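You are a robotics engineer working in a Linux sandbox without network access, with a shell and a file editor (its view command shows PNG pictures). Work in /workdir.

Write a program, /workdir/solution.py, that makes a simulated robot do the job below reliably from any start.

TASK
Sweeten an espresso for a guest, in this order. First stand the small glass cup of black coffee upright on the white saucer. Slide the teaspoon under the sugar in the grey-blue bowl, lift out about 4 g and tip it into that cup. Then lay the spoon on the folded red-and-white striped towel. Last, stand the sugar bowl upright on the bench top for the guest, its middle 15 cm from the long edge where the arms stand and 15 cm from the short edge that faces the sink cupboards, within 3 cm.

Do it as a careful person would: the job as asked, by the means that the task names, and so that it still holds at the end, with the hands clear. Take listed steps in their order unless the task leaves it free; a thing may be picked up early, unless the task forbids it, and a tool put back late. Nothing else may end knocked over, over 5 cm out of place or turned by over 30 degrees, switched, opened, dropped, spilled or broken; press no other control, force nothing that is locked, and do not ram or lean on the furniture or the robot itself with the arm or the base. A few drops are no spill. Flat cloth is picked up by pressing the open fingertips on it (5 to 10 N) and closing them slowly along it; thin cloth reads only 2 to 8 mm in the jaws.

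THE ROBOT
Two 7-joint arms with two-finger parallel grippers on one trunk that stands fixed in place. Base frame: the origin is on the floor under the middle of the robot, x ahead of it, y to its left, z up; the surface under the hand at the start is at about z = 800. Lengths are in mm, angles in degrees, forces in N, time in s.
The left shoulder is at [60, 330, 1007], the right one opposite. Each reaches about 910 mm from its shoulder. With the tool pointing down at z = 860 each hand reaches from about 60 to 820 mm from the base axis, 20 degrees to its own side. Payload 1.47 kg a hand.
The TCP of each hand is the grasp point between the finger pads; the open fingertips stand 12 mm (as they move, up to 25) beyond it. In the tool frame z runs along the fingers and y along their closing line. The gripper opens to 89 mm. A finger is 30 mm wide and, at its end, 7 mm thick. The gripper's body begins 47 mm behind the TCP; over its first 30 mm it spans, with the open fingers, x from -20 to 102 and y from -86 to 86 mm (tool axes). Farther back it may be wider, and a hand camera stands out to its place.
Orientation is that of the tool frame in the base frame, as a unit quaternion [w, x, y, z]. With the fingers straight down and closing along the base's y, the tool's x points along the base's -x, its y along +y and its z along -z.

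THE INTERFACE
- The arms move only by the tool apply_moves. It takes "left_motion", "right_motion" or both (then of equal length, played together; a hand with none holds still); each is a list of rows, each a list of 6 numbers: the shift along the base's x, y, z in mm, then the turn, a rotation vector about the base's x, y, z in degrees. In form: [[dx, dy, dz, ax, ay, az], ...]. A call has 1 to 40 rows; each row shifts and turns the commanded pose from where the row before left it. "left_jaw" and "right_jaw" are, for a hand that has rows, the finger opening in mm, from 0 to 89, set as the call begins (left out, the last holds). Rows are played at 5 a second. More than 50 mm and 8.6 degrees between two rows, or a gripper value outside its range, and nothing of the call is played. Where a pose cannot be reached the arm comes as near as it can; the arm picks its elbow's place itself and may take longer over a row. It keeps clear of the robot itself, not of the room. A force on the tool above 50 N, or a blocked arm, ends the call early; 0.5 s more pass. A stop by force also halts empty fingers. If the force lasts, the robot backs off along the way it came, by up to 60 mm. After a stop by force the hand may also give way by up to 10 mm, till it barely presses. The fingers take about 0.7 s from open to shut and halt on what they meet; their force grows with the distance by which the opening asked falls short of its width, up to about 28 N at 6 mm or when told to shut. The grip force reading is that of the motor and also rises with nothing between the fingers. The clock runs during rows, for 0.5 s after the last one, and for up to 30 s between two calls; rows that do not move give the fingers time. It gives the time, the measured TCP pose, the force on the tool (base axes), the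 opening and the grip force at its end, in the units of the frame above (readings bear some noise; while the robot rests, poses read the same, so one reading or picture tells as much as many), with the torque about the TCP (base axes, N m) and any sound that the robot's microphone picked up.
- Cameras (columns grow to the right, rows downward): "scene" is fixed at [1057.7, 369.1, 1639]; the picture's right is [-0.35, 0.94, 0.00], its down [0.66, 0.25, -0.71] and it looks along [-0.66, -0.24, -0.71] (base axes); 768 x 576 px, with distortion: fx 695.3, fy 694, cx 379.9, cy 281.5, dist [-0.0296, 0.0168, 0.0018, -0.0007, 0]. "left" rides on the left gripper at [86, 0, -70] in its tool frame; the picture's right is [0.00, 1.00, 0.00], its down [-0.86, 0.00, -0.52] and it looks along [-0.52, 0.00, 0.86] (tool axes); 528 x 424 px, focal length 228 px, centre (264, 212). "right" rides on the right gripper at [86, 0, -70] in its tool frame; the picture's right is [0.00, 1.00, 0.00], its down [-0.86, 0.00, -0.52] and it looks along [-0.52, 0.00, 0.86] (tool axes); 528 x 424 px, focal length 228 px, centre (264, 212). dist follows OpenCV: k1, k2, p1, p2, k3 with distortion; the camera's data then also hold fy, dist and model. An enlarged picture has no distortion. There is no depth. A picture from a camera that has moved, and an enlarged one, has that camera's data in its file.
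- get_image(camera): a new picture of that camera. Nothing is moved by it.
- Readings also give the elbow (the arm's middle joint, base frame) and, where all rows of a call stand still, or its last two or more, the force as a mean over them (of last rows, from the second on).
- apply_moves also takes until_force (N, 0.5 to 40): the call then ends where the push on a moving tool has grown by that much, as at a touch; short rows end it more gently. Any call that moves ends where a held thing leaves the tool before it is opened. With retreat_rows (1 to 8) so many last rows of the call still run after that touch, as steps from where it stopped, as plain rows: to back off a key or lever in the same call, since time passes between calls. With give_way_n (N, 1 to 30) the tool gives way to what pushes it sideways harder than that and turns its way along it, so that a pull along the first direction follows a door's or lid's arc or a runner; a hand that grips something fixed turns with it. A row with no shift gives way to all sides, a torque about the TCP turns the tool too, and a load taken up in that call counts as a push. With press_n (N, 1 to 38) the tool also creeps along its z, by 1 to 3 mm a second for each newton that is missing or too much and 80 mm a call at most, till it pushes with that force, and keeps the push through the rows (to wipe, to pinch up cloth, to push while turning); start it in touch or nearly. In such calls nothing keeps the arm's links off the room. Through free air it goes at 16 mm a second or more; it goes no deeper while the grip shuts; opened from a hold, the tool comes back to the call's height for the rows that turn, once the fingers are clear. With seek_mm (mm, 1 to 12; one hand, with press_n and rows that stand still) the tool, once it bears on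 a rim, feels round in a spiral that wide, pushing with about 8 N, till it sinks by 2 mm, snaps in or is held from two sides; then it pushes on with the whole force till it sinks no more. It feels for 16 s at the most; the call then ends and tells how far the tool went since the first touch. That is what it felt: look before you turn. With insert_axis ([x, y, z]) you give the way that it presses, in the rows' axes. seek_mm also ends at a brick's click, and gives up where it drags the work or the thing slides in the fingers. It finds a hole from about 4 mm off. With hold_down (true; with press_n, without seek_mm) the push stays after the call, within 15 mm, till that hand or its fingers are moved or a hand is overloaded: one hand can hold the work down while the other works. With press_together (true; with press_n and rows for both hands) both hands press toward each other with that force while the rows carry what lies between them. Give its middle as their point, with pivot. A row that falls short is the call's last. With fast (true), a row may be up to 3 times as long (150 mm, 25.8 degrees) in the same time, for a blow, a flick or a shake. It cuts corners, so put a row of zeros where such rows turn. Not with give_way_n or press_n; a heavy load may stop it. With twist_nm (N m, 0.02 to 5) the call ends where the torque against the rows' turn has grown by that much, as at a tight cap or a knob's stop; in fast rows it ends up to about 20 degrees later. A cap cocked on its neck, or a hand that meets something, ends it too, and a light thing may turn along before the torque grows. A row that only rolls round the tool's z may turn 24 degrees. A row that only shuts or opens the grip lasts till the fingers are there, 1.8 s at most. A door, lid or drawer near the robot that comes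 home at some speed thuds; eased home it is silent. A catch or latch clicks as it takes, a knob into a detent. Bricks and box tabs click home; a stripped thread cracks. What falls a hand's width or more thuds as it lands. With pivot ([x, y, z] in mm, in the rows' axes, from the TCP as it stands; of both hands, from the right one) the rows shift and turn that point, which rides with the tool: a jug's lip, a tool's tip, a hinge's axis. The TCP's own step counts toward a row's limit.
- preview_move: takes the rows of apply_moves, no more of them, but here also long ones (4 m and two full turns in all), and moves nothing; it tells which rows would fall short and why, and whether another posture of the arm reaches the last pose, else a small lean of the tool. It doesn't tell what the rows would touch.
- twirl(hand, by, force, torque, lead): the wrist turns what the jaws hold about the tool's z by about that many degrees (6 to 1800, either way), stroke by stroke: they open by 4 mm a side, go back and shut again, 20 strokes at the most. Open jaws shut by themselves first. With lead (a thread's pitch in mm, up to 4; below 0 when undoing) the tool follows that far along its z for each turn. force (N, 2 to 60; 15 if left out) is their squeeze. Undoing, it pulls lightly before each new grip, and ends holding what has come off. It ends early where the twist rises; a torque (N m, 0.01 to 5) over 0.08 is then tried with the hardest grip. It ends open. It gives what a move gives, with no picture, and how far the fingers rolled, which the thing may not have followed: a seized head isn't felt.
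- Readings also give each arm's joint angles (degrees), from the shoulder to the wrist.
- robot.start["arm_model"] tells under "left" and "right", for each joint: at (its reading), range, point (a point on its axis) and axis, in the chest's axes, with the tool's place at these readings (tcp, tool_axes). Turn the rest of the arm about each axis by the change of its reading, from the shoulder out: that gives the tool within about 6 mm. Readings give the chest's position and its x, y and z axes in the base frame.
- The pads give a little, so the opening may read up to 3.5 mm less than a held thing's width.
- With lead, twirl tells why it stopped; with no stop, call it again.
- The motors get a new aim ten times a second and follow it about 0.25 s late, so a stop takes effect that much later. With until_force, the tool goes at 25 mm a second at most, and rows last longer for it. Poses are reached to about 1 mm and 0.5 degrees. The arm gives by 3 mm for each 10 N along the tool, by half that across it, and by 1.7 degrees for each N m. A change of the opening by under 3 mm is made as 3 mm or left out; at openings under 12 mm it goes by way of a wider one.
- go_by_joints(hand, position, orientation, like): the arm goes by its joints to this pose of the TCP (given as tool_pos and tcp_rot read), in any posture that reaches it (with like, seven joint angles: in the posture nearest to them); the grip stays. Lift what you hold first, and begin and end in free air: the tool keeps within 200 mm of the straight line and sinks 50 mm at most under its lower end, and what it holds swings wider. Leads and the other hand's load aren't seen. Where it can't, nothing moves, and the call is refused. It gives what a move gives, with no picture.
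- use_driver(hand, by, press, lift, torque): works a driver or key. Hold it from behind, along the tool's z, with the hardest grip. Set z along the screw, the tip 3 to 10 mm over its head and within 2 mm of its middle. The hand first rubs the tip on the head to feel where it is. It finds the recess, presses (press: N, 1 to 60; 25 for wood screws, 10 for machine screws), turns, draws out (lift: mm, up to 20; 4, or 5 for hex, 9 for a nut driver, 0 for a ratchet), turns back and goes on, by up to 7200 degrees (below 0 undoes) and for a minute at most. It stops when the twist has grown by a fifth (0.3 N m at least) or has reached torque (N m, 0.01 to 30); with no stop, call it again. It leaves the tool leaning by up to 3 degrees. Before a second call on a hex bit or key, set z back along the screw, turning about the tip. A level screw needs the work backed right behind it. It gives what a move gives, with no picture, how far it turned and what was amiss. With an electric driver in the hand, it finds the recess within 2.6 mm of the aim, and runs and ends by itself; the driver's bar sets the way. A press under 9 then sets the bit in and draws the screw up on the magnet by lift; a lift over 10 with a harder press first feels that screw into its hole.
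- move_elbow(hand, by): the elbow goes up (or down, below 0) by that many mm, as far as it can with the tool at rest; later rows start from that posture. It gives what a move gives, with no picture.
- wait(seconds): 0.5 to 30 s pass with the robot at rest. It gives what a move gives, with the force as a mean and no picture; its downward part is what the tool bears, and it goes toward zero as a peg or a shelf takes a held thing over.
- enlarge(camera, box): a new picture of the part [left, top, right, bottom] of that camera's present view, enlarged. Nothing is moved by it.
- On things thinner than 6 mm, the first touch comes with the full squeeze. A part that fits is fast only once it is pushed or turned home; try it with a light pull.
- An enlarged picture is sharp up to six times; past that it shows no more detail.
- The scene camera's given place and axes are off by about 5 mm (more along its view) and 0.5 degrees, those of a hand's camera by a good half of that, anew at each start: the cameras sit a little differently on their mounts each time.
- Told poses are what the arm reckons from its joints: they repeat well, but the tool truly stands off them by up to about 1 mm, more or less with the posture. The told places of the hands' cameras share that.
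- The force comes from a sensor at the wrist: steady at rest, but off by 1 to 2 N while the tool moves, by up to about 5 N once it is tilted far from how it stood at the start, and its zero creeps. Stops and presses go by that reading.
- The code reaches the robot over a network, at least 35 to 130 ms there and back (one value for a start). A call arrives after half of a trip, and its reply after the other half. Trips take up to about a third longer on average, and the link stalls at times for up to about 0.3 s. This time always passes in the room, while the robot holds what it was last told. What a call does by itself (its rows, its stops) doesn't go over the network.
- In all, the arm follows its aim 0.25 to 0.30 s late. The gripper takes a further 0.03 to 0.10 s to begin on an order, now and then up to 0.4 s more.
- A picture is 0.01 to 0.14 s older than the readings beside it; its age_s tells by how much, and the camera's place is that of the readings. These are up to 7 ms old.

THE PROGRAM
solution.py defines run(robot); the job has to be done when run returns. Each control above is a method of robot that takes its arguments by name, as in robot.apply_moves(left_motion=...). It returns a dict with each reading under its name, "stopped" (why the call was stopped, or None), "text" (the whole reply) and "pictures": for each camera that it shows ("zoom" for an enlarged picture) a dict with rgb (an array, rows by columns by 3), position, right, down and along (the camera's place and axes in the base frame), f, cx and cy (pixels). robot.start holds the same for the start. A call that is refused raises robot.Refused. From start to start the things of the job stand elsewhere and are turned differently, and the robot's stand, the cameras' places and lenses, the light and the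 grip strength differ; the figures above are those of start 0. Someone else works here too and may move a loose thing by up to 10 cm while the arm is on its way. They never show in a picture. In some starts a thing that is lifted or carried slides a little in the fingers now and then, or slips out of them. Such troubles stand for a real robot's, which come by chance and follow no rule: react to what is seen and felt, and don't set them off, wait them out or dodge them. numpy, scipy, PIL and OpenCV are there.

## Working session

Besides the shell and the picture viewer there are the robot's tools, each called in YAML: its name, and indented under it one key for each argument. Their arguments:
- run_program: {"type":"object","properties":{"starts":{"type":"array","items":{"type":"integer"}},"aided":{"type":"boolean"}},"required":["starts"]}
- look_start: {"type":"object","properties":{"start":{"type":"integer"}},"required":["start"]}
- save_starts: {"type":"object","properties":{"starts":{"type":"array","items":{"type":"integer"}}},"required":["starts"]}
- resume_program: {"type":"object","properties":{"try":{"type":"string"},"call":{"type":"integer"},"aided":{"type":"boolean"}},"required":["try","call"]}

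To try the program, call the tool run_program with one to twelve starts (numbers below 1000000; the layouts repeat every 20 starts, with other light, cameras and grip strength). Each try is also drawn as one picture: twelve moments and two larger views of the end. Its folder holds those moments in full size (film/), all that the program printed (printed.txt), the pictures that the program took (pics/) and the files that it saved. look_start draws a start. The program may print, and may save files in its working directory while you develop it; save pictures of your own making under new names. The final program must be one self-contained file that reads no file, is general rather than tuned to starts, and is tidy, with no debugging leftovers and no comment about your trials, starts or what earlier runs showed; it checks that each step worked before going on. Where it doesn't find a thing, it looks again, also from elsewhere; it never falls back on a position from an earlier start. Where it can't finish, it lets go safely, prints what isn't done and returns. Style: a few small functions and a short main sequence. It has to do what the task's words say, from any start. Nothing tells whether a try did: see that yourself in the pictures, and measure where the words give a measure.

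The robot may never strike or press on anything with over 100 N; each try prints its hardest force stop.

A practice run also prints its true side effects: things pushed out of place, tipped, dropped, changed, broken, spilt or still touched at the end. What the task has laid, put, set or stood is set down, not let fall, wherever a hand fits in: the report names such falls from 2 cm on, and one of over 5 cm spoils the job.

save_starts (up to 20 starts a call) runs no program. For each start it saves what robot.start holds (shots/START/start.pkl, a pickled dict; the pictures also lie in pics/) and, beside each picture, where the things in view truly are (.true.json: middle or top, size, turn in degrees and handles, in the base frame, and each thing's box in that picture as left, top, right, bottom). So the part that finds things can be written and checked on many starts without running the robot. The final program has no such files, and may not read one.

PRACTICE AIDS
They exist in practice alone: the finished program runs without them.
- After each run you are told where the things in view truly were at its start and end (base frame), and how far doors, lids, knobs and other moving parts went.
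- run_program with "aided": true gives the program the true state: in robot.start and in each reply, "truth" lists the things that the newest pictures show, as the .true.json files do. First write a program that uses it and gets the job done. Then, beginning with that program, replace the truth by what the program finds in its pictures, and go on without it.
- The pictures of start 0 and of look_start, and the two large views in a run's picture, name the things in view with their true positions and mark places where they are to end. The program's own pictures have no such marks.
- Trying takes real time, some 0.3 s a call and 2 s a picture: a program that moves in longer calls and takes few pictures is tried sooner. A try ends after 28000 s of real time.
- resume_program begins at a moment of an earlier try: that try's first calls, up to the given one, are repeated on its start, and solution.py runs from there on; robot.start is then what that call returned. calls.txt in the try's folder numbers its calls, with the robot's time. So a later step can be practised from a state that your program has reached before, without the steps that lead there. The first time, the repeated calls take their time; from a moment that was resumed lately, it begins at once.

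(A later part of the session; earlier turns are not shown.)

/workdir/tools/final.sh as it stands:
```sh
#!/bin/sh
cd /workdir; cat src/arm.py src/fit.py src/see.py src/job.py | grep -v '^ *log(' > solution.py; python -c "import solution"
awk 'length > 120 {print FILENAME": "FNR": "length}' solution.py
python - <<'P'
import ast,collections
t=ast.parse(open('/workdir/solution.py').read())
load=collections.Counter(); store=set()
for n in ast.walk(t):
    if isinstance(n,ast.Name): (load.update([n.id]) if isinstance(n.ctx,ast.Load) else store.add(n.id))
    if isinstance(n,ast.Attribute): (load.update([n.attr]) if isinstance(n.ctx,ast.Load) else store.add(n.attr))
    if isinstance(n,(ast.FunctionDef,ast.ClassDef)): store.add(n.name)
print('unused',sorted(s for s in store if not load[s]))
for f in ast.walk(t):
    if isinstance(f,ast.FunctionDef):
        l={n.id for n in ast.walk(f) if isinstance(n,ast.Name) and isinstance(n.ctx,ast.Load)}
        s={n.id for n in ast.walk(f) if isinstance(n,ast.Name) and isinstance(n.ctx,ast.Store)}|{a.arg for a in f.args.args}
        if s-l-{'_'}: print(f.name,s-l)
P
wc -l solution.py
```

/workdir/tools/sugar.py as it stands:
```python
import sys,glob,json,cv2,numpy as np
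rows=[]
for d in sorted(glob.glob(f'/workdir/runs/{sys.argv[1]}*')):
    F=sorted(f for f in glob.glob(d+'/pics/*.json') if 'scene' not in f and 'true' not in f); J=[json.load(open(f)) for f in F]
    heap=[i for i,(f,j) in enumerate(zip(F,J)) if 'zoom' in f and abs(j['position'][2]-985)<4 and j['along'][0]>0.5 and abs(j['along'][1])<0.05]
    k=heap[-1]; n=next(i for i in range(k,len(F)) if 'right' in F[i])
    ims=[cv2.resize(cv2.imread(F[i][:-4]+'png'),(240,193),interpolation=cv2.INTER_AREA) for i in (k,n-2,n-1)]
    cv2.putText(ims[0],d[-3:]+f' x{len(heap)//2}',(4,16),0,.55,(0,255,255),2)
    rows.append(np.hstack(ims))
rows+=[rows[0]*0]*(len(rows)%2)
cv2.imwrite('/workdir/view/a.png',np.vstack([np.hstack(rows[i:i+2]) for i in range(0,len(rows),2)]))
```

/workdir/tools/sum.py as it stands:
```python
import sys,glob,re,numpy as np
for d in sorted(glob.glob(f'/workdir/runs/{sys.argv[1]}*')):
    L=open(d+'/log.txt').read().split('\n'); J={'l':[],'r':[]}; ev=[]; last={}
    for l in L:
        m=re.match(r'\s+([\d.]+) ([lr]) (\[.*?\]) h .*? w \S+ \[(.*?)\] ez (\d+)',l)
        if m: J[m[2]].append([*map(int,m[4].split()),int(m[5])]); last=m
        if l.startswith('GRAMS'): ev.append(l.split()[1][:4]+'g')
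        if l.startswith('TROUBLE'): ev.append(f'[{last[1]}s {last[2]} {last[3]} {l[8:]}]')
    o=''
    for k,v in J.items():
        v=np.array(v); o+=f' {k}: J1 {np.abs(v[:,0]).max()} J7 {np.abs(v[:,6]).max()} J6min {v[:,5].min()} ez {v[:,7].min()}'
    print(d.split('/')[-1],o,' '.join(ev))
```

run_program:
  starts: [436,437,438,439,440,441,442,443]
  aided: false

```text
start 436: the program ran to its end; ended at 240 s after 132 calls; force stops 0; side effects: none; picture: runs/054_start436/film.png
truly, at the start (base frame, mm): small glass cup middle [686.0, 419.0, 838.0], turned -139.0 degrees; saucer middle [508.0, 304.0, 810.0], turned -21.0 degrees; teaspoon middle [525.0, -318.0, 807.0], turned 104.0 degrees; sugar bowl middle [500.0, -100.0, 883.0], turned -90.0 degrees; folded tea towel middle [709.0, -118.0, 808.0], turned -137.0 degrees; coffee bench front top [520.0, 470.0, 800.0], turned -90.0 degrees; sugar box middle [500.0, -100.0, 827.0], turned -90.0 degrees; cup size dial middle [732.0, 695.0, 1063.0], turned to -50.0 degrees (shut -50.0, open 50.0); steam machine brew button middle [738.0, 697.0, 1031.0], slid to -0.0 (shut 0.0, open 2.0); folding cup shelf middle [701.0, 778.0, 945.0], turned to 92.0 degrees (shut 0.0, open 92.0)
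truly, at the end (base frame, mm): small glass cup middle [500.0, 296.0, 844.0], turned -134.0 degrees; saucer middle [508.0, 304.0, 810.0], turned -21.0 degrees; teaspoon middle [708.0, -121.0, 824.0], turned 18.0 degrees; sugar bowl middle [527.0, -333.0, 829.0], turned -87.0 degrees; folded tea towel middle [709.0, -118.0, 808.0], turned -137.0 degrees; coffee bench front top [520.0, 470.0, 800.0], turned -90.0 degrees; sugar box middle [500.0, -100.0, 827.0], turned -90.0 degrees; steel waste bowl middle [920.0, -370.0, 835.0], turned -90.0 degrees; decaf coffee capsule middle [874.0, -166.0, 818.0], turned 55.0 degrees; vanilla coffee capsule middle [922.0, -219.0, 818.0], turned 105.0 degrees; cup size dial middle [732.0, 695.0, 1063.0], turned to -50.0 degrees (shut -50.0, open 50.0); decaf coffee capsule middle [923.0, -168.0, 818.0], turned -180.0 degrees; steam machine brew button middle [738.0, 697.0, 1031.0], slid to -0.0 (shut 0.0, open 2.0); used vanilla coffee capsule middle [717.0, 637.0, 814.0], turned -86.0 degrees; wooden capsule tray middle [925.0, -145.0, 809.0], turned -93.0 degrees; dark coffee capsule middle [883.0, -71.0, 818.0], turned -38.0 degrees
truly, parts that move: cup size dial turns from -50 (shut) to 50 (open) degrees: -50 at the start, -50 to -50 on the way, -50 at the end; steam machine brew button slides from 0 (shut) to 2 (open) mm: -0 at the start, -0 to -0 on the way, -0 at the end; folding cup shelf turns from 0 (shut) to 92 (open) degrees: 92 at the start, 92 to 92 on the way, 92 at the end; froth dial turns from -60 (shut) to 60 (open) degrees: 60 at the start, 60 to 60 on the way, 60 at the end; latte machine capsule lid turns from 0 (shut) to 85 (open) degrees: -0 at the start, -0 to -0 on the way, -0 at the end; steam wand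 turns from 0 (shut) to 72 (open) degrees: 0 at the start, 0 to 0 on the way, 0 at the end; steam machine power switch turns from -22 (shut) to 22 (open) degrees: 22 at the start, 22 to 22 on the way, 22 at the end
The job is done.

start 437: the program ran to its end; ended at 243 s after 129 calls; force stops 0; side effects: none; picture: runs/054_start437/film.png
truly, at the start (base frame, mm): small glass cup middle [667.0, 167.0, 838.0], turned -2.0 degrees; saucer middle [432.0, 170.0, 810.0], turned 143.0 degrees; teaspoon middle [336.0, -412.0, 807.0], turned -1.0 degrees; sugar bowl middle [400.0, -100.0, 883.0], turned -90.0 degrees; folded tea towel middle [610.0, -170.0, 808.0], turned 8.0 degrees; coffee bench front top [420.0, 470.0, 800.0], turned -90.0 degrees; cup size dial middle [632.0, 695.0, 1063.0], turned to -50.0 degrees (shut -50.0, open 50.0); steam machine brew button middle [638.0, 697.0, 1031.0], slid to -0.0 (shut 0.0, open 2.0); sugar box middle [400.0, -100.0, 827.0], turned -90.0 degrees; folding cup shelf middle [601.0, 778.0, 945.0], turned to 92.0 degrees (shut 0.0, open 92.0); steam wand middle [671.0, 707.0, 940.0], turned to 0.0 degrees (shut 0.0, open 72.0); used vanilla coffee capsule middle [617.0, 637.0, 814.0], turned -86.0 degrees; steam machine drip tray middle [642.0, 733.0, 828.0], turned -55.0 degrees; double-wall glass mug middle [751.0, 634.0, 852.0], turned 56.0 degrees; steam machine power switch middle [742.0, 732.0, 873.0], turned to 22.0 degrees (shut -22.0, open 22.0)
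truly, at the end (base frame, mm): small glass cup middle [445.0, 174.0, 844.0], turned 25.0 degrees; saucer middle [432.0, 170.0, 810.0], turned 143.0 degrees; teaspoon middle [606.0, -170.0, 824.0], turned 16.0 degrees; sugar bowl middle [422.0, -330.0, 829.0], turned -90.0 degrees; folded tea towel middle [610.0, -171.0, 808.0], turned 8.0 degrees; coffee bench front top [420.0, 470.0, 800.0], turned -90.0 degrees; sugar box middle [400.0, -100.0, 827.0], turned -90.0 degrees; cup size dial middle [632.0, 695.0, 1063.0], turned to -50.0 degrees (shut -50.0, open 50.0); steam machine brew button middle [638.0, 697.0, 1031.0], slid to -0.0 (shut 0.0, open 2.0); used vanilla coffee capsule middle [617.0, 637.0, 814.0], turned -86.0 degrees; decaf coffee capsule middle [774.0, -166.0, 818.0], turned 55.0 degrees; steel waste bowl middle [820.0, -370.0, 835.0], turned -90.0 degrees; used dark coffee capsule middle [817.0, -351.0, 817.0], turned -90.0 degrees; double-wall glass mug middle [807.0, 413.0, 852.0], turned -6.0 degrees; steam wand middle [671.0, 707.0, 940.0], turned to 0.0 degrees (shut 0.0, open 72.0); vanilla coffee capsule middle [822.0, -219.0, 818.0], turned 105.0 degrees
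truly, parts that move: cup size dial turns from -50 (shut) to 50 (open) degrees: -50 at the start, -50 to -50 on the way, -50 at the end; steam machine brew button slides from 0 (shut) to 2 (open) mm: -0 at the start, -0 to -0 on the way, -0 at the end; folding cup shelf turns from 0 (shut) to 92 (open) degrees: 92 at the start, 92 to 92 on the way, 92 at the end; steam wand turns from 0 (shut) to 72 (open) degrees: 0 at the start, 0 to 0 on the way, 0 at the end; steam machine power switch turns from -22 (shut) to 22 (open) degrees: 22 at the start, 22 to 22 on the way, 22 at the end; froth dial turns from -60 (shut) to 60 (open) degrees: 60 at the start, 60 to 60 on the way, 60 at the end; latte machine capsule lid turns from 0 (shut) to 85 (open) degrees: -0 at the start, -0 to -0 on the way, -0 at the end; frother button slides from 0 (shut) to 2 (open) mm: -0 at the start, -0 to -0 on the way, -0 at the end
The job is done.

start 438: the program ran to its end; ended at 230 s after 129 calls; force stops 0; side effects: none; picture: runs/054_start438/film.png
truly, at the start (base frame, mm): small glass cup middle [624.0, 312.0, 838.0], turned 66.0 degrees; saucer middle [392.0, 178.0, 810.0], turned -98.0 degrees; teaspoon middle [525.0, -306.0, 807.0], turned 75.0 degrees; sugar bowl middle [450.0, -100.0, 883.0], turned -90.0 degrees; folded tea towel middle [676.0, -310.0, 808.0], turned 178.0 degrees; coffee bench front top [470.0, 470.0, 800.0], turned -90.0 degrees; cup size dial middle [682.0, 695.0, 1063.0], turned to -50.0 degrees (shut -50.0, open 50.0); steam machine brew button middle [688.0, 697.0, 1031.0], slid to -0.0 (shut 0.0, open 2.0); folding cup shelf middle [651.0, 778.0, 945.0], turned to 92.0 degrees (shut 0.0, open 92.0); steam wand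 middle [721.0, 707.0, 940.0], turned to 0.0 degrees (shut 0.0, open 72.0); sugar box middle [450.0, -100.0, 827.0], turned -90.0 degrees; used vanilla coffee capsule middle [667.0, 637.0, 814.0], turned -86.0 degrees; steam machine drip tray middle [692.0, 733.0, 828.0], turned -55.0 degrees; steam espresso machine middle [814.0, 818.0, 956.0], turned -55.0 degrees; double-wall glass mug middle [801.0, 634.0, 852.0], turned 56.0 degrees
truly, at the end (base frame, mm): small glass cup middle [396.0, 191.0, 844.0], turned 71.0 degrees; saucer middle [392.0, 178.0, 810.0], turned -98.0 degrees; teaspoon middle [678.0, -309.0, 824.0], turned 2.0 degrees; sugar bowl middle [482.0, -329.0, 829.0], turned -94.0 degrees; folded tea towel middle [676.0, -311.0, 808.0], turned 178.0 degrees; coffee bench front top [470.0, 470.0, 800.0], turned -90.0 degrees; sugar box middle [450.0, -100.0, 827.0], turned -90.0 degrees; decaf coffee capsule middle [824.0, -166.0, 818.0], turned 55.0 degrees; steel waste bowl middle [870.0, -370.0, 835.0], turned -90.0 degrees; cup size dial middle [682.0, 695.0, 1063.0], turned to -50.0 degrees (shut -50.0, open 50.0); steam machine brew button middle [688.0, 697.0, 1031.0], slid to -0.0 (shut 0.0, open 2.0); vanilla coffee capsule middle [872.0, -219.0, 818.0], turned 105.0 degrees; used vanilla coffee capsule middle [667.0, 637.0, 814.0], turned -86.0 degrees; decaf coffee capsule middle [873.0, -168.0, 818.0], turned -180.0 degrees; wooden capsule tray middle [875.0, -145.0, 809.0], turned -93.0 degrees; dark coffee capsule middle [833.0, -71.0, 818.0], turned -38.0 degrees
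truly, parts that move: cup size dial turns from -50 (shut) to 50 (open) degrees: -50 at the start, -50 to -50 on the way, -50 at the end; steam machine brew button slides from 0 (shut) to 2 (open) mm: -0 at the start, -0 to -0 on the way, -0 at the end; folding cup shelf turns from 0 (shut) to 92 (open) degrees: 92 at the start, 92 to 92 on the way, 92 at the end; steam wand turns from 0 (shut) to 72 (open) degrees: 0 at the start, 0 to 0 on the way, 0 at the end; milk spout turns from 0 (shut) to 75 (open) degrees: 0 at the start, 0 to 0 on the way, 0 at the end; froth dial turns from -60 (shut) to 60 (open) degrees: 60 at the start, 60 to 60 on the way, 60 at the end; latte machine capsule lid turns from 0 (shut) to 85 (open) degrees: -0 at the start, -0 to -0 on the way, -0 at the end
The job is done.

start 439: the program ran to its end; ended at 245 s after 135 calls; force stops 0; side effects: none; picture: runs/054_start439/film.png
truly, at the start (base frame, mm): small glass cup middle [602.0, 416.0, 838.0], turned -116.0 degrees; saucer middle [443.0, 208.0, 810.0], turned 138.0 degrees; teaspoon middle [581.0, -218.0, 807.0], turned -42.0 degrees; sugar bowl middle [450.0, -50.0, 883.0], turned -90.0 degrees; folded tea towel middle [675.0, -8.0, 808.0], turned 26.0 degrees; coffee bench front top [470.0, 520.0, 800.0], turned -90.0 degrees; sugar box middle [450.0, -50.0, 827.0], turned -90.0 degrees
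truly, at the end (base frame, mm): small glass cup middle [438.0, 198.0, 844.0], turned -115.0 degrees; saucer middle [443.0, 208.0, 810.0], turned 138.0 degrees; teaspoon middle [675.0, -10.0, 824.0], turned 27.0 degrees; sugar bowl middle [486.0, -280.0, 829.0], turned -92.0 degrees; folded tea towel middle [675.0, -8.0, 808.0], turned 26.0 degrees; coffee bench front top [470.0, 520.0, 800.0], turned -90.0 degrees; sugar box middle [450.0, -50.0, 827.0], turned -90.0 degrees; decaf coffee capsule middle [824.0, -116.0, 818.0], turned 55.0 degrees; steel waste bowl middle [870.0, -320.0, 835.0], turned -90.0 degrees; vanilla coffee capsule middle [872.0, -169.0, 818.0], turned 105.0 degrees; decaf coffee capsule middle [873.0, -118.0, 818.0], turned -180.0 degrees; wooden capsule tray middle [875.0, -95.0, 809.0], turned -93.0 degrees; dark coffee capsule middle [833.0, -21.0, 818.0], turned -38.0 degrees; vanilla coffee capsule middle [918.0, -169.0, 818.0], turned -101.0 degrees; mild coffee capsule middle [877.0, -69.0, 818.0], turned 104.0 degrees; used vanilla coffee capsule middle [667.0, 687.0, 814.0], turned -86.0 degrees
truly, parts that move: froth dial turns from -60 (shut) to 60 (open) degrees: 60 at the start, 60 to 60 on the way, 60 at the end; latte machine capsule lid turns from 0 (shut) to 85 (open) degrees: -0 at the start, -0 to -0 on the way, -0 at the end; long coffee button slides from 0 (shut) to 2 (open) mm: -0 at the start, -0 to -0 on the way, -0 at the end; latte button slides from 0 (shut) to 2 (open) mm: -0 at the start, -0 to -0 on the way, -0 at the end
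The job is done.

start 440: the program ran to its end; ended at 336 s after 184 calls; force stops 0; side effects: none; picture: runs/054_start440/film.png
truly, at the start (base frame, mm): small glass cup middle [565.0, 483.0, 838.0], turned 179.0 degrees; saucer middle [457.0, 331.0, 810.0], turned 73.0 degrees; teaspoon middle [334.0, -188.0, 807.0], turned -165.0 degrees; sugar bowl middle [400.0, -50.0, 883.0], turned -90.0 degrees; folded tea towel middle [604.0, -31.0, 808.0], turned -61.0 degrees; coffee bench front top [420.0, 520.0, 800.0], turned -90.0 degrees; sugar box middle [400.0, -50.0, 827.0], turned -90.0 degrees; decaf coffee capsule middle [774.0, -116.0, 818.0], turned 55.0 degrees; dark coffee capsule middle [783.0, -21.0, 818.0], turned -38.0 degrees; decaf coffee capsule middle [823.0, -118.0, 818.0], turned -180.0 degrees; mild coffee capsule middle [827.0, -69.0, 818.0], turned 104.0 degrees; vanilla coffee capsule middle [822.0, -169.0, 818.0], turned 105.0 degrees; wooden capsule tray middle [825.0, -95.0, 809.0], turned -93.0 degrees; dark coffee capsule middle [828.0, -25.0, 818.0], turned 62.0 degrees
truly, at the end (base frame, mm): small glass cup middle [451.0, 340.0, 844.0], turned 128.0 degrees; saucer middle [457.0, 331.0, 810.0], turned 73.0 degrees; teaspoon middle [601.0, -31.0, 824.0], turned 29.0 degrees; sugar bowl middle [424.0, -279.0, 829.0], turned -90.0 degrees; folded tea towel middle [604.0, -32.0, 808.0], turned -61.0 degrees; coffee bench front top [420.0, 520.0, 800.0], turned -90.0 degrees; sugar box middle [400.0, -50.0, 827.0], turned -90.0 degrees; decaf coffee capsule middle [774.0, -116.0, 818.0], turned 55.0 degrees; steel waste bowl middle [820.0, -320.0, 835.0], turned -90.0 degrees; used dark coffee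 capsule middle [817.0, -301.0, 817.0], turned -90.0 degrees; used mild coffee capsule middle [824.0, -340.0, 817.0], turned -20.0 degrees; vanilla coffee capsule middle [822.0, -169.0, 818.0], turned 105.0 degrees; double-wall glass mug middle [807.0, 463.0, 852.0], turned -6.0 degrees; used vanilla coffee capsule middle [617.0, 687.0, 814.0], turned -86.0 degrees; decaf coffee capsule middle [823.0, -118.0, 818.0], turned -180.0 degrees; milk spout middle [832.0, 232.0, 979.0], turned to 0.0 degrees (shut 0.0, open 75.0)
truly, parts that move: milk spout turns from 0 (shut) to 75 (open) degrees: 0 at the start, 0 to 0 on the way, 0 at the end; froth dial turns from -60 (shut) to 60 (open) degrees: 60 at the start, 60 to 60 on the way, 60 at the end; latte machine capsule lid turns from 0 (shut) to 85 (open) degrees: -0 at the start, -0 to -0 on the way, -0 at the end; frother button slides from 0 (shut) to 2 (open) mm: -0 at the start, -0 to -0 on the way, -0 at the end
The left hand did not get the spoon.
The job is done.

start 441: the program ran to its end; ended at 323 s after 173 calls; force stops 0; side effects: none; picture: runs/054_start441/film.png
truly, at the start (base frame, mm): small glass cup middle [655.0, 415.0, 838.0], turned 42.0 degrees; saucer middle [492.0, 102.0, 810.0], turned -170.0 degrees; teaspoon middle [419.0, -369.0, 807.0], turned 37.0 degrees; sugar bowl middle [450.0, -100.0, 883.0], turned -90.0 degrees; folded tea towel middle [653.0, -144.0, 808.0], turned 61.0 degrees; coffee bench front top [470.0, 470.0, 800.0], turned -90.0 degrees; sugar box middle [450.0, -100.0, 827.0], turned -90.0 degrees; folding cup shelf middle [651.0, 779.0, 945.0], turned to 92.0 degrees (shut 0.0, open 92.0); steam wand middle [721.0, 708.0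, 940.0], turned to 0.0 degrees (shut 0.0, open 72.0); used vanilla coffee capsule middle [667.0, 637.0, 814.0], turned -86.0 degrees; steam machine drip tray middle [692.0, 733.0, 828.0], turned -55.0 degrees
truly, at the end (base frame, mm): small glass cup middle [506.0, 105.0, 844.0], turned 22.0 degrees; saucer middle [492.0, 102.0, 810.0], turned -170.0 degrees; teaspoon middle [658.0, -143.0, 824.0], turned 17.0 degrees; sugar bowl middle [482.0, -325.0, 829.0], turned -91.0 degrees; folded tea towel middle [653.0, -144.0, 808.0], turned 61.0 degrees; coffee bench front top [470.0, 470.0, 800.0], turned -90.0 degrees; sugar box middle [450.0, -100.0, 827.0], turned -90.0 degrees; decaf coffee capsule middle [824.0, -166.0, 818.0], turned 55.0 degrees; steel waste bowl middle [870.0, -370.0, 835.0], turned -90.0 degrees; used dark coffee capsule middle [867.0, -351.0, 817.0], turned -90.0 degrees; used mild coffee capsule middle [874.0, -390.0, 817.0], turned -20.0 degrees; vanilla coffee capsule middle [872.0, -219.0, 818.0], turned 105.0 degrees; used vanilla coffee capsule middle [667.0, 637.0, 814.0], turned -86.0 degrees; decaf coffee capsule middle [873.0, -168.0, 818.0], turned -180.0 degrees; wooden capsule tray middle [875.0, -145.0, 809.0], turned -93.0 degrees; dark coffee capsule middle [833.0, -71.0, 818.0], turned -38.0 degrees
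truly, parts that move: folding cup shelf turns from 0 (shut) to 92 (open) degrees: 92 at the start, 92 to 92 on the way, 92 at the end; steam wand turns from 0 (shut) to 72 (open) degrees: 0 at the start, 0 to 0 on the way, 0 at the end; milk spout turns from 0 (shut) to 75 (open) degrees: 0 at the start, 0 to 0 on the way, 0 at the end; froth dial turns from -60 (shut) to 60 (open) degrees: 60 at the start, 60 to 60 on the way, 60 at the end; latte machine capsule lid turns from 0 (shut) to 85 (open) degrees: -0 at the start, -0 to -0 on the way, -0 at the end; frother button slides from 0 (shut) to 2 (open) mm: -0 at the start, -0 to -0 on the way, -0 at the end
The spoon is not seen in the left hand.
The job is done.

start 442: the program ran to its end; ended at 239 s after 135 calls; force stops 0; side effects: none; picture: runs/054_start442/film.png
truly, at the start (base frame, mm): small glass cup middle [771.0, 165.0, 838.0], turned 20.0 degrees; saucer middle [475.0, 120.0, 810.0], turned 160.0 degrees; teaspoon middle [591.0, -328.0, 807.0], turned -25.0 degrees; sugar bowl middle [500.0, -100.0, 883.0], turned -90.0 degrees; folded tea towel middle [720.0, -138.0, 808.0], turned 177.0 degrees; coffee bench front top [520.0, 470.0, 800.0], turned -90.0 degrees; sugar box middle [500.0, -100.0, 827.0], turned -90.0 degrees; used vanilla coffee capsule middle [717.0, 637.0, 814.0], turned -86.0 degrees; steam wand middle [771.0, 707.0, 940.0], turned to 0.0 degrees (shut 0.0, open 72.0)
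truly, at the end (base frame, mm): small glass cup middle [489.0, 124.0, 844.0], turned 22.0 degrees; saucer middle [475.0, 120.0, 810.0], turned 160.0 degrees; teaspoon middle [723.0, -135.0, 824.0], turned 16.0 degrees; sugar bowl middle [532.0, -328.0, 829.0], turned -90.0 degrees; folded tea towel middle [720.0, -139.0, 808.0], turned 177.0 degrees; coffee bench front top [520.0, 470.0, 800.0], turned -90.0 degrees; sugar box middle [500.0, -100.0, 827.0], turned -90.0 degrees; decaf coffee capsule middle [874.0, -166.0, 818.0], turned 55.0 degrees; steel waste bowl middle [920.0, -370.0, 835.0], turned -90.0 degrees; used dark coffee capsule middle [917.0, -351.0, 817.0], turned -90.0 degrees; used mild coffee capsule middle [924.0, -390.0, 817.0], turned -20.0 degrees; vanilla coffee capsule middle [922.0, -219.0, 818.0], turned 105.0 degrees; decaf coffee capsule middle [923.0, -168.0, 818.0], turned -180.0 degrees; wooden capsule tray middle [925.0, -145.0, 809.0], turned -93.0 degrees; used vanilla coffee capsule middle [717.0, 637.0, 814.0], turned -86.0 degrees; dark coffee capsule middle [883.0, -71.0, 818.0], turned -38.0 degrees
truly, parts that move: steam wand turns from 0 (shut) to 72 (open) degrees: 0 at the start, 0 to 0 on the way, 0 at the end; milk spout turns from 0 (shut) to 75 (open) degrees: 0 at the start, 0 to 0 on the way, 0 at the end; froth dial turns from -60 (shut) to 60 (open) degrees: 60 at the start, 60 to 60 on the way, 60 at the end; latte machine capsule lid turns from 0 (shut) to 85 (open) degrees: -0 at the start, -0 to -0 on the way, -0 at the end
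The job is done.

start 443: the program ran to its end; ended at 355 s after 207 calls; force stops 0; side effects: none; picture: runs/054_start443/film.png
truly, at the start (base frame, mm): small glass cup middle [757.0, 427.0, 838.0], turned 67.0 degrees; saucer middle [519.0, 310.0, 810.0], turned 59.0 degrees; teaspoon middle [577.0, -353.0, 807.0], turned 29.0 degrees; sugar bowl middle [500.0, -100.0, 883.0], turned -90.0 degrees; folded tea towel middle [718.0, -115.0, 808.0], turned 28.0 degrees; coffee bench front top [520.0, 470.0, 800.0], turned -90.0 degrees; sugar box middle [500.0, -100.0, 827.0], turned -90.0 degrees; cup size dial middle [732.0, 695.0, 1063.0], turned to -50.0 degrees (shut -50.0, open 50.0); steam machine brew button middle [738.0, 697.0, 1031.0], slid to -0.0 (shut 0.0, open 2.0); folding cup shelf middle [701.0, 778.0, 945.0], turned to 92.0 degrees (shut 0.0, open 92.0)
truly, at the end (base frame, mm): small glass cup middle [525.0, 323.0, 844.0], turned 61.0 degrees; saucer middle [519.0, 310.0, 810.0], turned 59.0 degrees; teaspoon middle [721.0, -125.0, 824.0], turned 3.0 degrees; sugar bowl middle [532.0, -331.0, 829.0], turned -92.0 degrees; folded tea towel middle [718.0, -116.0, 808.0], turned 29.0 degrees; coffee bench front top [520.0, 470.0, 800.0], turned -90.0 degrees; sugar box middle [500.0, -100.0, 827.0], turned -90.0 degrees; steel waste bowl middle [920.0, -370.0, 835.0], turned -90.0 degrees; decaf coffee capsule middle [874.0, -166.0, 818.0], turned 55.0 degrees; used dark coffee capsule middle [917.0, -351.0, 817.0], turned -90.0 degrees; vanilla coffee capsule middle [922.0, -219.0, 818.0], turned 105.0 degrees; decaf coffee capsule middle [923.0, -168.0, 818.0], turned -180.0 degrees; cup size dial middle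 [732.0, 695.0, 1063.0], turned to -50.0 degrees (shut -50.0, open 50.0); steam machine brew button middle [738.0, 697.0, 1031.0], slid to -0.0 (shut 0.0, open 2.0); wooden capsule tray middle [925.0, -145.0, 809.0], turned -93.0 degrees; dark coffee capsule middle [883.0, -71.0, 818.0], turned -38.0 degrees
truly, parts that move: cup size dial turns from -50 (shut) to 50 (open) degrees: -50 at the start, -50 to -50 on the way, -50 at the end; steam machine brew button slides from 0 (shut) to 2 (open) mm: -0 at the start, -0 to -0 on the way, -0 at the end; folding cup shelf turns from 0 (shut) to 92 (open) degrees: 92 at the start, 92 to 92 on the way, 92 at the end; froth dial turns from -60 (shut) to 60 (open) degrees: 60 at the start, 60 to 60 on the way, 60 at the end; latte machine capsule lid turns from 0 (shut) to 85 (open) degrees: -0 at the start, -0 to -0 on the way, -0 at the end; steam wand turns from 0 (shut) to 72 (open) degrees: 0 at the start, 0 to 0 on the way, 0 at the end; steam machine power switch turns from -22 (shut) to 22 (open) degrees: 22 at the start, 22 to 22 on the way, 22 at the end
The spoon slipped out of the right hand.
The spoon slipped out of the left hand.
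The job is done.
```

```bash
cd /workdir && python tools/sum.py 054 && python tools/sugar.py 054; for r in 440 441 443; do echo == $r; grep -E "STEP|TROUBLE|GRAMS|REGRIP|ACCEPTED|SEE (spoon|held_spoon)" runs/054_start$r/log.txt | cut -c1-130; done
```

```text
054_start436  l: J1 146 J7 135 J6min 6 ez 1157 r: J1 59 J7 151 J6min 37 ez 1184 3.92g
054_start437  l: J1 130 J7 139 J6min 8 ez 1188 r: J1 52 J7 145 J6min 36 ez 1191 4.05g
054_start438  l: J1 110 J7 136 J6min 11 ez 1172 r: J1 52 J7 147 J6min 37 ez 1231 3.92g
054_start439  l: J1 126 J7 142 J6min 11 ez 1183 r: J1 54 J7 141 J6min 37 ez 1172 5.01g 3.74g
054_start440  l: J1 114 J7 127 J6min 3 ez 1184 r: J1 51 J7 164 J6min 36 ez 1221 [109.2s l [ 401. -232.  871.] the left hand did not get the spoon] 5.07g 4.31g
054_start441  l: J1 106 J7 147 J6min 6 ez 1178 r: J1 52 J7 147 J6min 36 ez 1225 4.50g 2.76g 3.54g [221.2s r [ 495. -454.  996.] the spoon is not seen in the left hand]
054_start442  l: J1 96 J7 139 J6min 16 ez 1131 r: J1 53 J7 151 J6min 37 ez 1176 6.05g 4.01g
054_start443  l: J1 141 J7 145 J6min 5 ez 1156 r: J1 80 J7 151 J6min 36 ez 1171 [87.0s r [ 529. -330.  847.] the spoon slipped out of the right hand] 3.68g [217.5s l [ 506. -284.  997.] the spoon slipped out of the left hand]
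== 440
STEP survey
STEP seat_cup
STEP sweeten
SEE spoon [ 331.1 -186.7  797.1] -164 err 
SEE spoon [ 333.5 -187.1  801.3] -165 err 
SEE spoon [ 360.6 -265.9  801. ] -169 err 
SEE spoon [ 360.5 -264.5  801.2] -170 err 
SEE spoon [ 360.9 -264.7  800.7] -170 err 
SEE spoon [ 361.  -264.7  801. ] -170 err 
TROUBLE the left hand did not get the spoon
STEP sweeten
SEE spoon [ 423.  -281.9  801.5] -43 err 
SEE spoon [ 422.4 -279.4  801.3] -43 err 
SEE spoon [ 423.2 -279.2  801. ] -43 err 
SEE spoon [ 423.7 -279.4  800.8] -43 err 
SEE held_spoon [ 3.1 -0.1 -0. ] [-0.  -1.8 10.9] 0.22 
GRAMS 5.072077683593749
GRAMS 4.311040007812499
ACCEPTED 4.311040007812499
SEE held_spoon [ 3.  -1.6  2.2] [ 0.3 -0.1 11.1] 0.74 
SEE held_spoon [ 3.  -1.6  2.2] [ 0.1 -1.  12.7] 0.2 
STEP lay_spoon
SEE held_spoon [ 4.6 -1.1  0. ] [-0.  -0.1  9.6] 0.18 
SEE spoon [597.9 -30.4 807.7] 30 err 
STEP serve_bowl
== 441
STEP survey
STEP seat_cup
STEP sweeten
SEE spoon [ 418.7 -367.1  799.7] 37 err 
SEE spoon [ 418.  -366.8  799.7] 37 err 
SEE spoon [ 418.4 -366.9  799.4] 37 err 
SEE spoon [ 418.3 -367.4  799.8] 37 err 
SEE held_spoon [ 2.  -1.3  0. ] [-0.  -0.7 -3.6] 0.31 
GRAMS 4.50877349921875
GRAMS 2.7614747499999996
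GRAMS 3.540005024609375
ACCEPTED 3.540005024609375
SEE held_spoon [-3.9 -0.1 -1.5] [-0.6  8.6  2.9] 0.76 
SEE held_spoon [-3.9 -0.9 -1.5] [-0.  18.8  4.2] 0.3 
STEP lay_spoon
SEE held_spoon None
TROUBLE the spoon is not seen in the left hand
STEP lay_spoon
SEE spoon [ 472.8 -311.5  795.9] -65 err 
SEE spoon [ 474.4 -310.7  799.6] -65 err 
SEE spoon [ 473.8 -310.3  799.8] -65 err 
SEE spoon [ 473.5 -310.1  799.7] -65 err 
SEE spoon [ 655.2 -141.4  805.4] 18 err 
STEP serve_bowl
== 443
STEP survey
STEP seat_cup
STEP sweeten
SEE spoon [ 580.3 -353.   797.1] 30 err 
SEE spoon [ 579.1 -353.5  800.2] 29 err 
SEE spoon [ 578.2 -353.6  798.7] 29 err 
SEE spoon [ 578.4 -353.4  799.3] 29 err 
TROUBLE the spoon slipped out of the right hand
STEP sweeten
SEE spoon [ 548.8 -339.8  794.4] 37 err 
SEE spoon [ 549.6 -339.7  801. ] 33 err 
SEE spoon [ 549.  -340.9  800.3] 33 err 
SEE spoon [ 548.8 -340.9  800.2] 33 err 
SEE held_spoon [-0.   0.4 -0. ] [ 0.  -1.  -9.4] 0.34 
GRAMS 3.68394016796875
ACCEPTED 3.68394016796875
SEE held_spoon [0.1 1.4 0.5] [-0.3  0.6 -9.7] 0.8 
SEE held_spoon [0.1 2.6 0.3] [-0.4  1.5 -1.6] 0.27 
STEP lay_spoon
TROUBLE the spoon slipped out of the left hand
STEP lay_spoon
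SEE spoon [ 504.6 -240.5  815.4] -80 err 
SEE spoon [ 501.6 -242.3  823.8] -79 err 
SEE spoon [ 505.7 -239.7  828.8] -86 err 
SEE spoon [ 500.3 -232.4  823.4] -79 err 
SEE spoon [ 501.1 -241.3  823.4] -79 err 
SEE spoon [ 501.8 -239.   826.4] -79 err 
SEE spoon [ 506.1 -240.1  830. ] -88 err 
SEE spoon [ 529.6 -334.2  800. ] -98 err 
SEE spoon [ 440.3 -318.3  800.6] -105 err 
SEE spoon [ 440.5 -318.4  800.9] -107 err 
SEE spoon [ 440.4 -318.5  801. ] -107 err 
SEE spoon [ 442.7 -318.3  800.3] -104 err 
SEE spoon [ 722.1 -124.9  818.5] 7 err 
STEP serve_bowl
```

View /workdir/view/a.png

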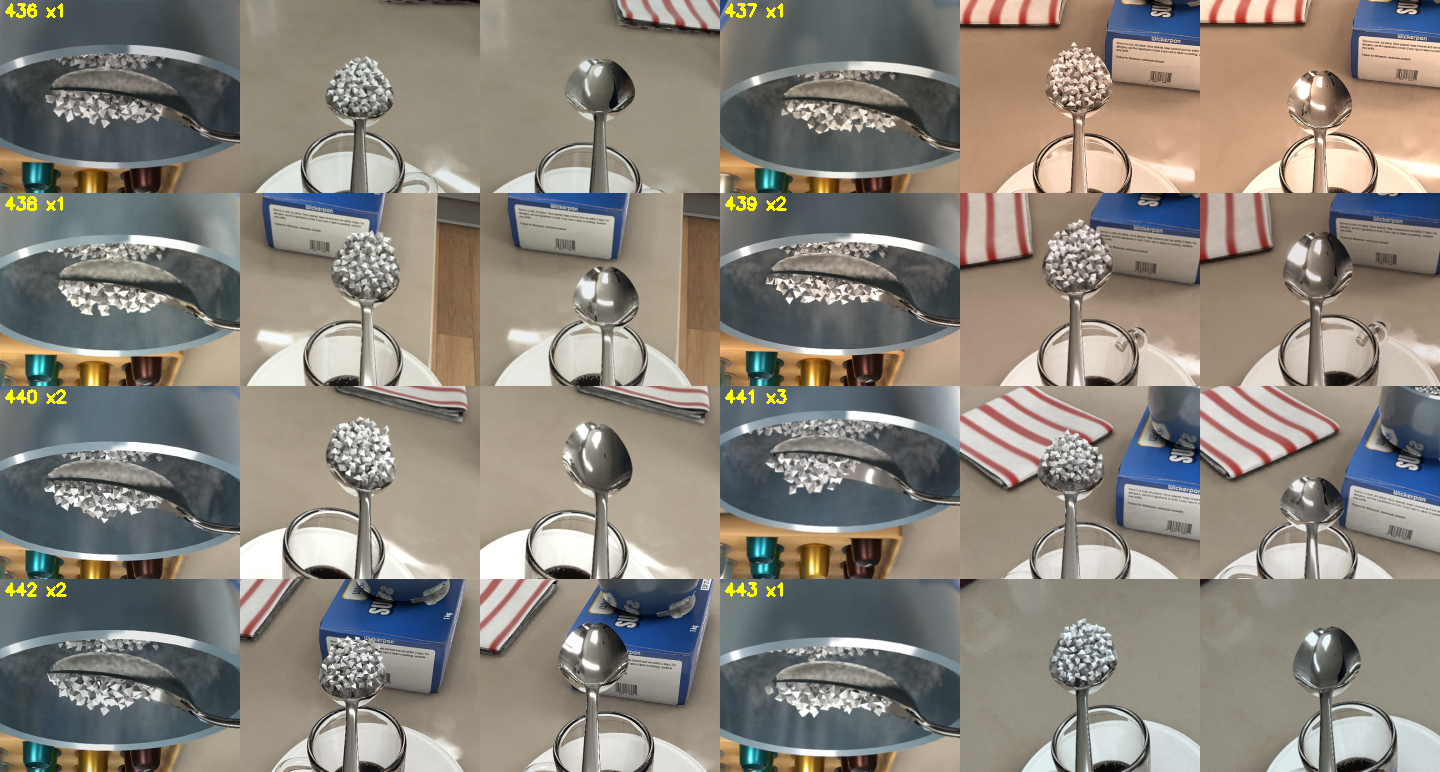

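```bash
cd /workdir && tools/final.sh && cp solution.py exp/solution_final_v3a.py && mkdir -p exp/src_v7 && cp src/{arm,fit,see,job}.py exp/src_v7/ && grep -n -B22 -A14 "TROUBLE" runs/054_start440/log.txt | cut -c1-200
```

```text
unused ['_', '__init__', 'run']
see_towel {'_', '_near'}
1108 solution.py
100-   rec 24 spoonZ
101-   fit 0.62 of 0.32 [-0.3  0.   0.  -0.2  0.9  0. ]
102-   shades [np.float32(0.92), np.float32(0.8)] pitch 0.9
103-SEE spoon [ 360.9 -264.7  800.7] -170 err 
104-   81.8 r [ 361. -265.  848.] h -178 F [-0.2, 0.1, 0.1] w 22.1 [  37  -22  -26  158  -14   42 -160] ez 1296 
105-   rec 25 spoonZ
106-   fit 0.58 of 0.32 [-0.1  0.   0.  -0.   1.3  0. ]
107-   shades [np.float32(0.96), np.float32(0.83)] pitch 1.3
108-SEE spoon [ 361.  -264.7  801. ] -170 err 
109-   83.1 r [ 361. -264.  847.] h -178 F [-0.2, 0.0, -0.1] w 22.1 [  37  -22  -26  158  -14   43 -159] ez 1296 
110-   86.0 r [ 361. -264.  825.] h -178 F [-0.3, 0.3, -0.2] w 22.1 [  37  -18  -27  160  -14   37 -160] ez 1300 stopped in row 11 (right hand): the force on the tool changed by as much as was 
111-   86.8 r [ 361. -264.  825.] h -178 F [-0.1, 0.2, 0.1] w 22.1 [  37  -18  -27  160  -14   37 -160] ez 1300 
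112-   88.2 r [ 361. -264.  825.] h -178 F [-0.2, 0.3, -0.4] w 6.8 [  37  -18  -27  160  -14   37 -160] ez 1300 
113-   89.3 r [ 361. -264.  848.] h -178 F [-0.3, -0.1, -0.8] w 6.8 [  36  -22  -26  159  -14   42 -159] ez 1296 
114-   90.7 r [ 422. -279.  848.] h 178 F [-0.1, -0.1, -0.6] w 6.8 [  38  -10  -30  148   -8   41 -164] ez 1303 
115-   98.6 r [ 423. -279.  848.] h -65 F [-0.1, 0.1, -0.4] w 3.1 [ 13  -8  -5 148  -1  41  74] ez 1305 
116-   100.0 r [ 427. -290.  861.] h -65 F [-0.8, 2.1, 0.1] w 3.1 [  9   2 -16 135  27  63  41] ez 1298 
117-BY JOINTS from [ 18 -33 -33 136   8  58 -63]
118-   104.3 l [ 382. -135. 1027.] h -65 F [-0.3, -0.4, -0.1] w 88.7 [ 66  -5 -12 127  14  21 -22] ez 1303 
119-   105.5 l [ 382. -195.  927.] h -65 F [0.0, -0.4, -0.7] w 24.1 [ 66  14  -6 122  28   8 -31] ez 1279 
120-   107.8 l [ 400. -233.  872.] h -65 F [0.1, -0.5, -0.4] w 24.1 [ 62  27   0 113  35   3 -38] ez 1245 
121-   109.2 l [ 401. -232.  871.] h -64 F [1.7, -0.4, 0.5] w 4.4 [ 63  27  -2 114  35   3 -36] ez 1245 
122:TROUBLE the left hand did not get the spoon
123-   110.4 l [ 400. -233.  871.] h -65 F [-0.1, -1.1, -0.2] w 16.0 [ 62  27   0 114  35   4 -38] ez 1245 
124-   111.9 l [ 386. -206.  911.] h -65 F [-0.4, -1.0, -0.5] w 16.0 [ 65  17  -4 120  32   6 -34] ez 1271 
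125-   113.5 l [ 386. -205. 1010.] h -65 F [-0.1, -0.7, -0.3] w 16.0 [ 71   8 -13 116  16  20 -20] ez 1290 
126-   117.3 l [ 450.  392. 1047.] h -46 F [-0.1, -0.9, 0.7] w 88.4 [ 39 -44 -48 136 -11  58 -47] ez 1242 
127-BY JOINTS from [ 39 -44 -48 136 -11  58 -47]
128-   119.4 l [ 450.  391. 1048.] h -46 F [-0.5, -0.6, 0.0] w 88.4 [ 19 -33 -34 136   7  58 -62] ez 1277 
129-   120.3 r [ 427. -291.  860.] h -65 F [-0.1, 2.1, 0.0] w 3.1 [  9   2 -16 135  27  63  42] ez 1299 
130-   122.1 r [ 423. -279.  861.] h -65 F [-0.3, 0.1, -0.7] w 3.1 [ 13 -10  -5 147  -2  43  74] ez 1305 
131-   123.0 r [ 423. -280.  851.] h -65 F [0.0, 0.2, -0.4] w 3.1 [ 13  -9  -5 148  -1  41  74] ez 1305 
132-   126.8 r [ 423. -280.  826.] h -65 F [0.0, -0.1, 0.2] w 3.1 [ 13  -5  -5 149  -1  36  74] ez 1304 stopped in row 16 (right hand): the force on the tool changed by as much as was 
133-   128.2 r [ 423. -280.  826.] h -65 F [-0.2, 0.3, -0.3] w 18.7 [ 13  -5  -5 149  -1  36  74] ez 1304 
134-   129.7 r [ 423. -280.  876.] h -65 F [-0.2, 0.1, -0.4] w 18.7 [ 12 -12  -4 146  -2  46  74] ez 1304 
135-   131.7 r [ 422. -280. 1010.] h -65 F [-0.3, 0.3, -0.7] w 18.7 [ 12 -22  -3 131  -1  70  74] ez 1299 
136-   135.6 r [ 464. -424. 1047.] h 32 F [-0.9, 0.9, 1.6] w 88.7 [ 33 -40 -46 136 -11  52 -38] ez 1255 
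```

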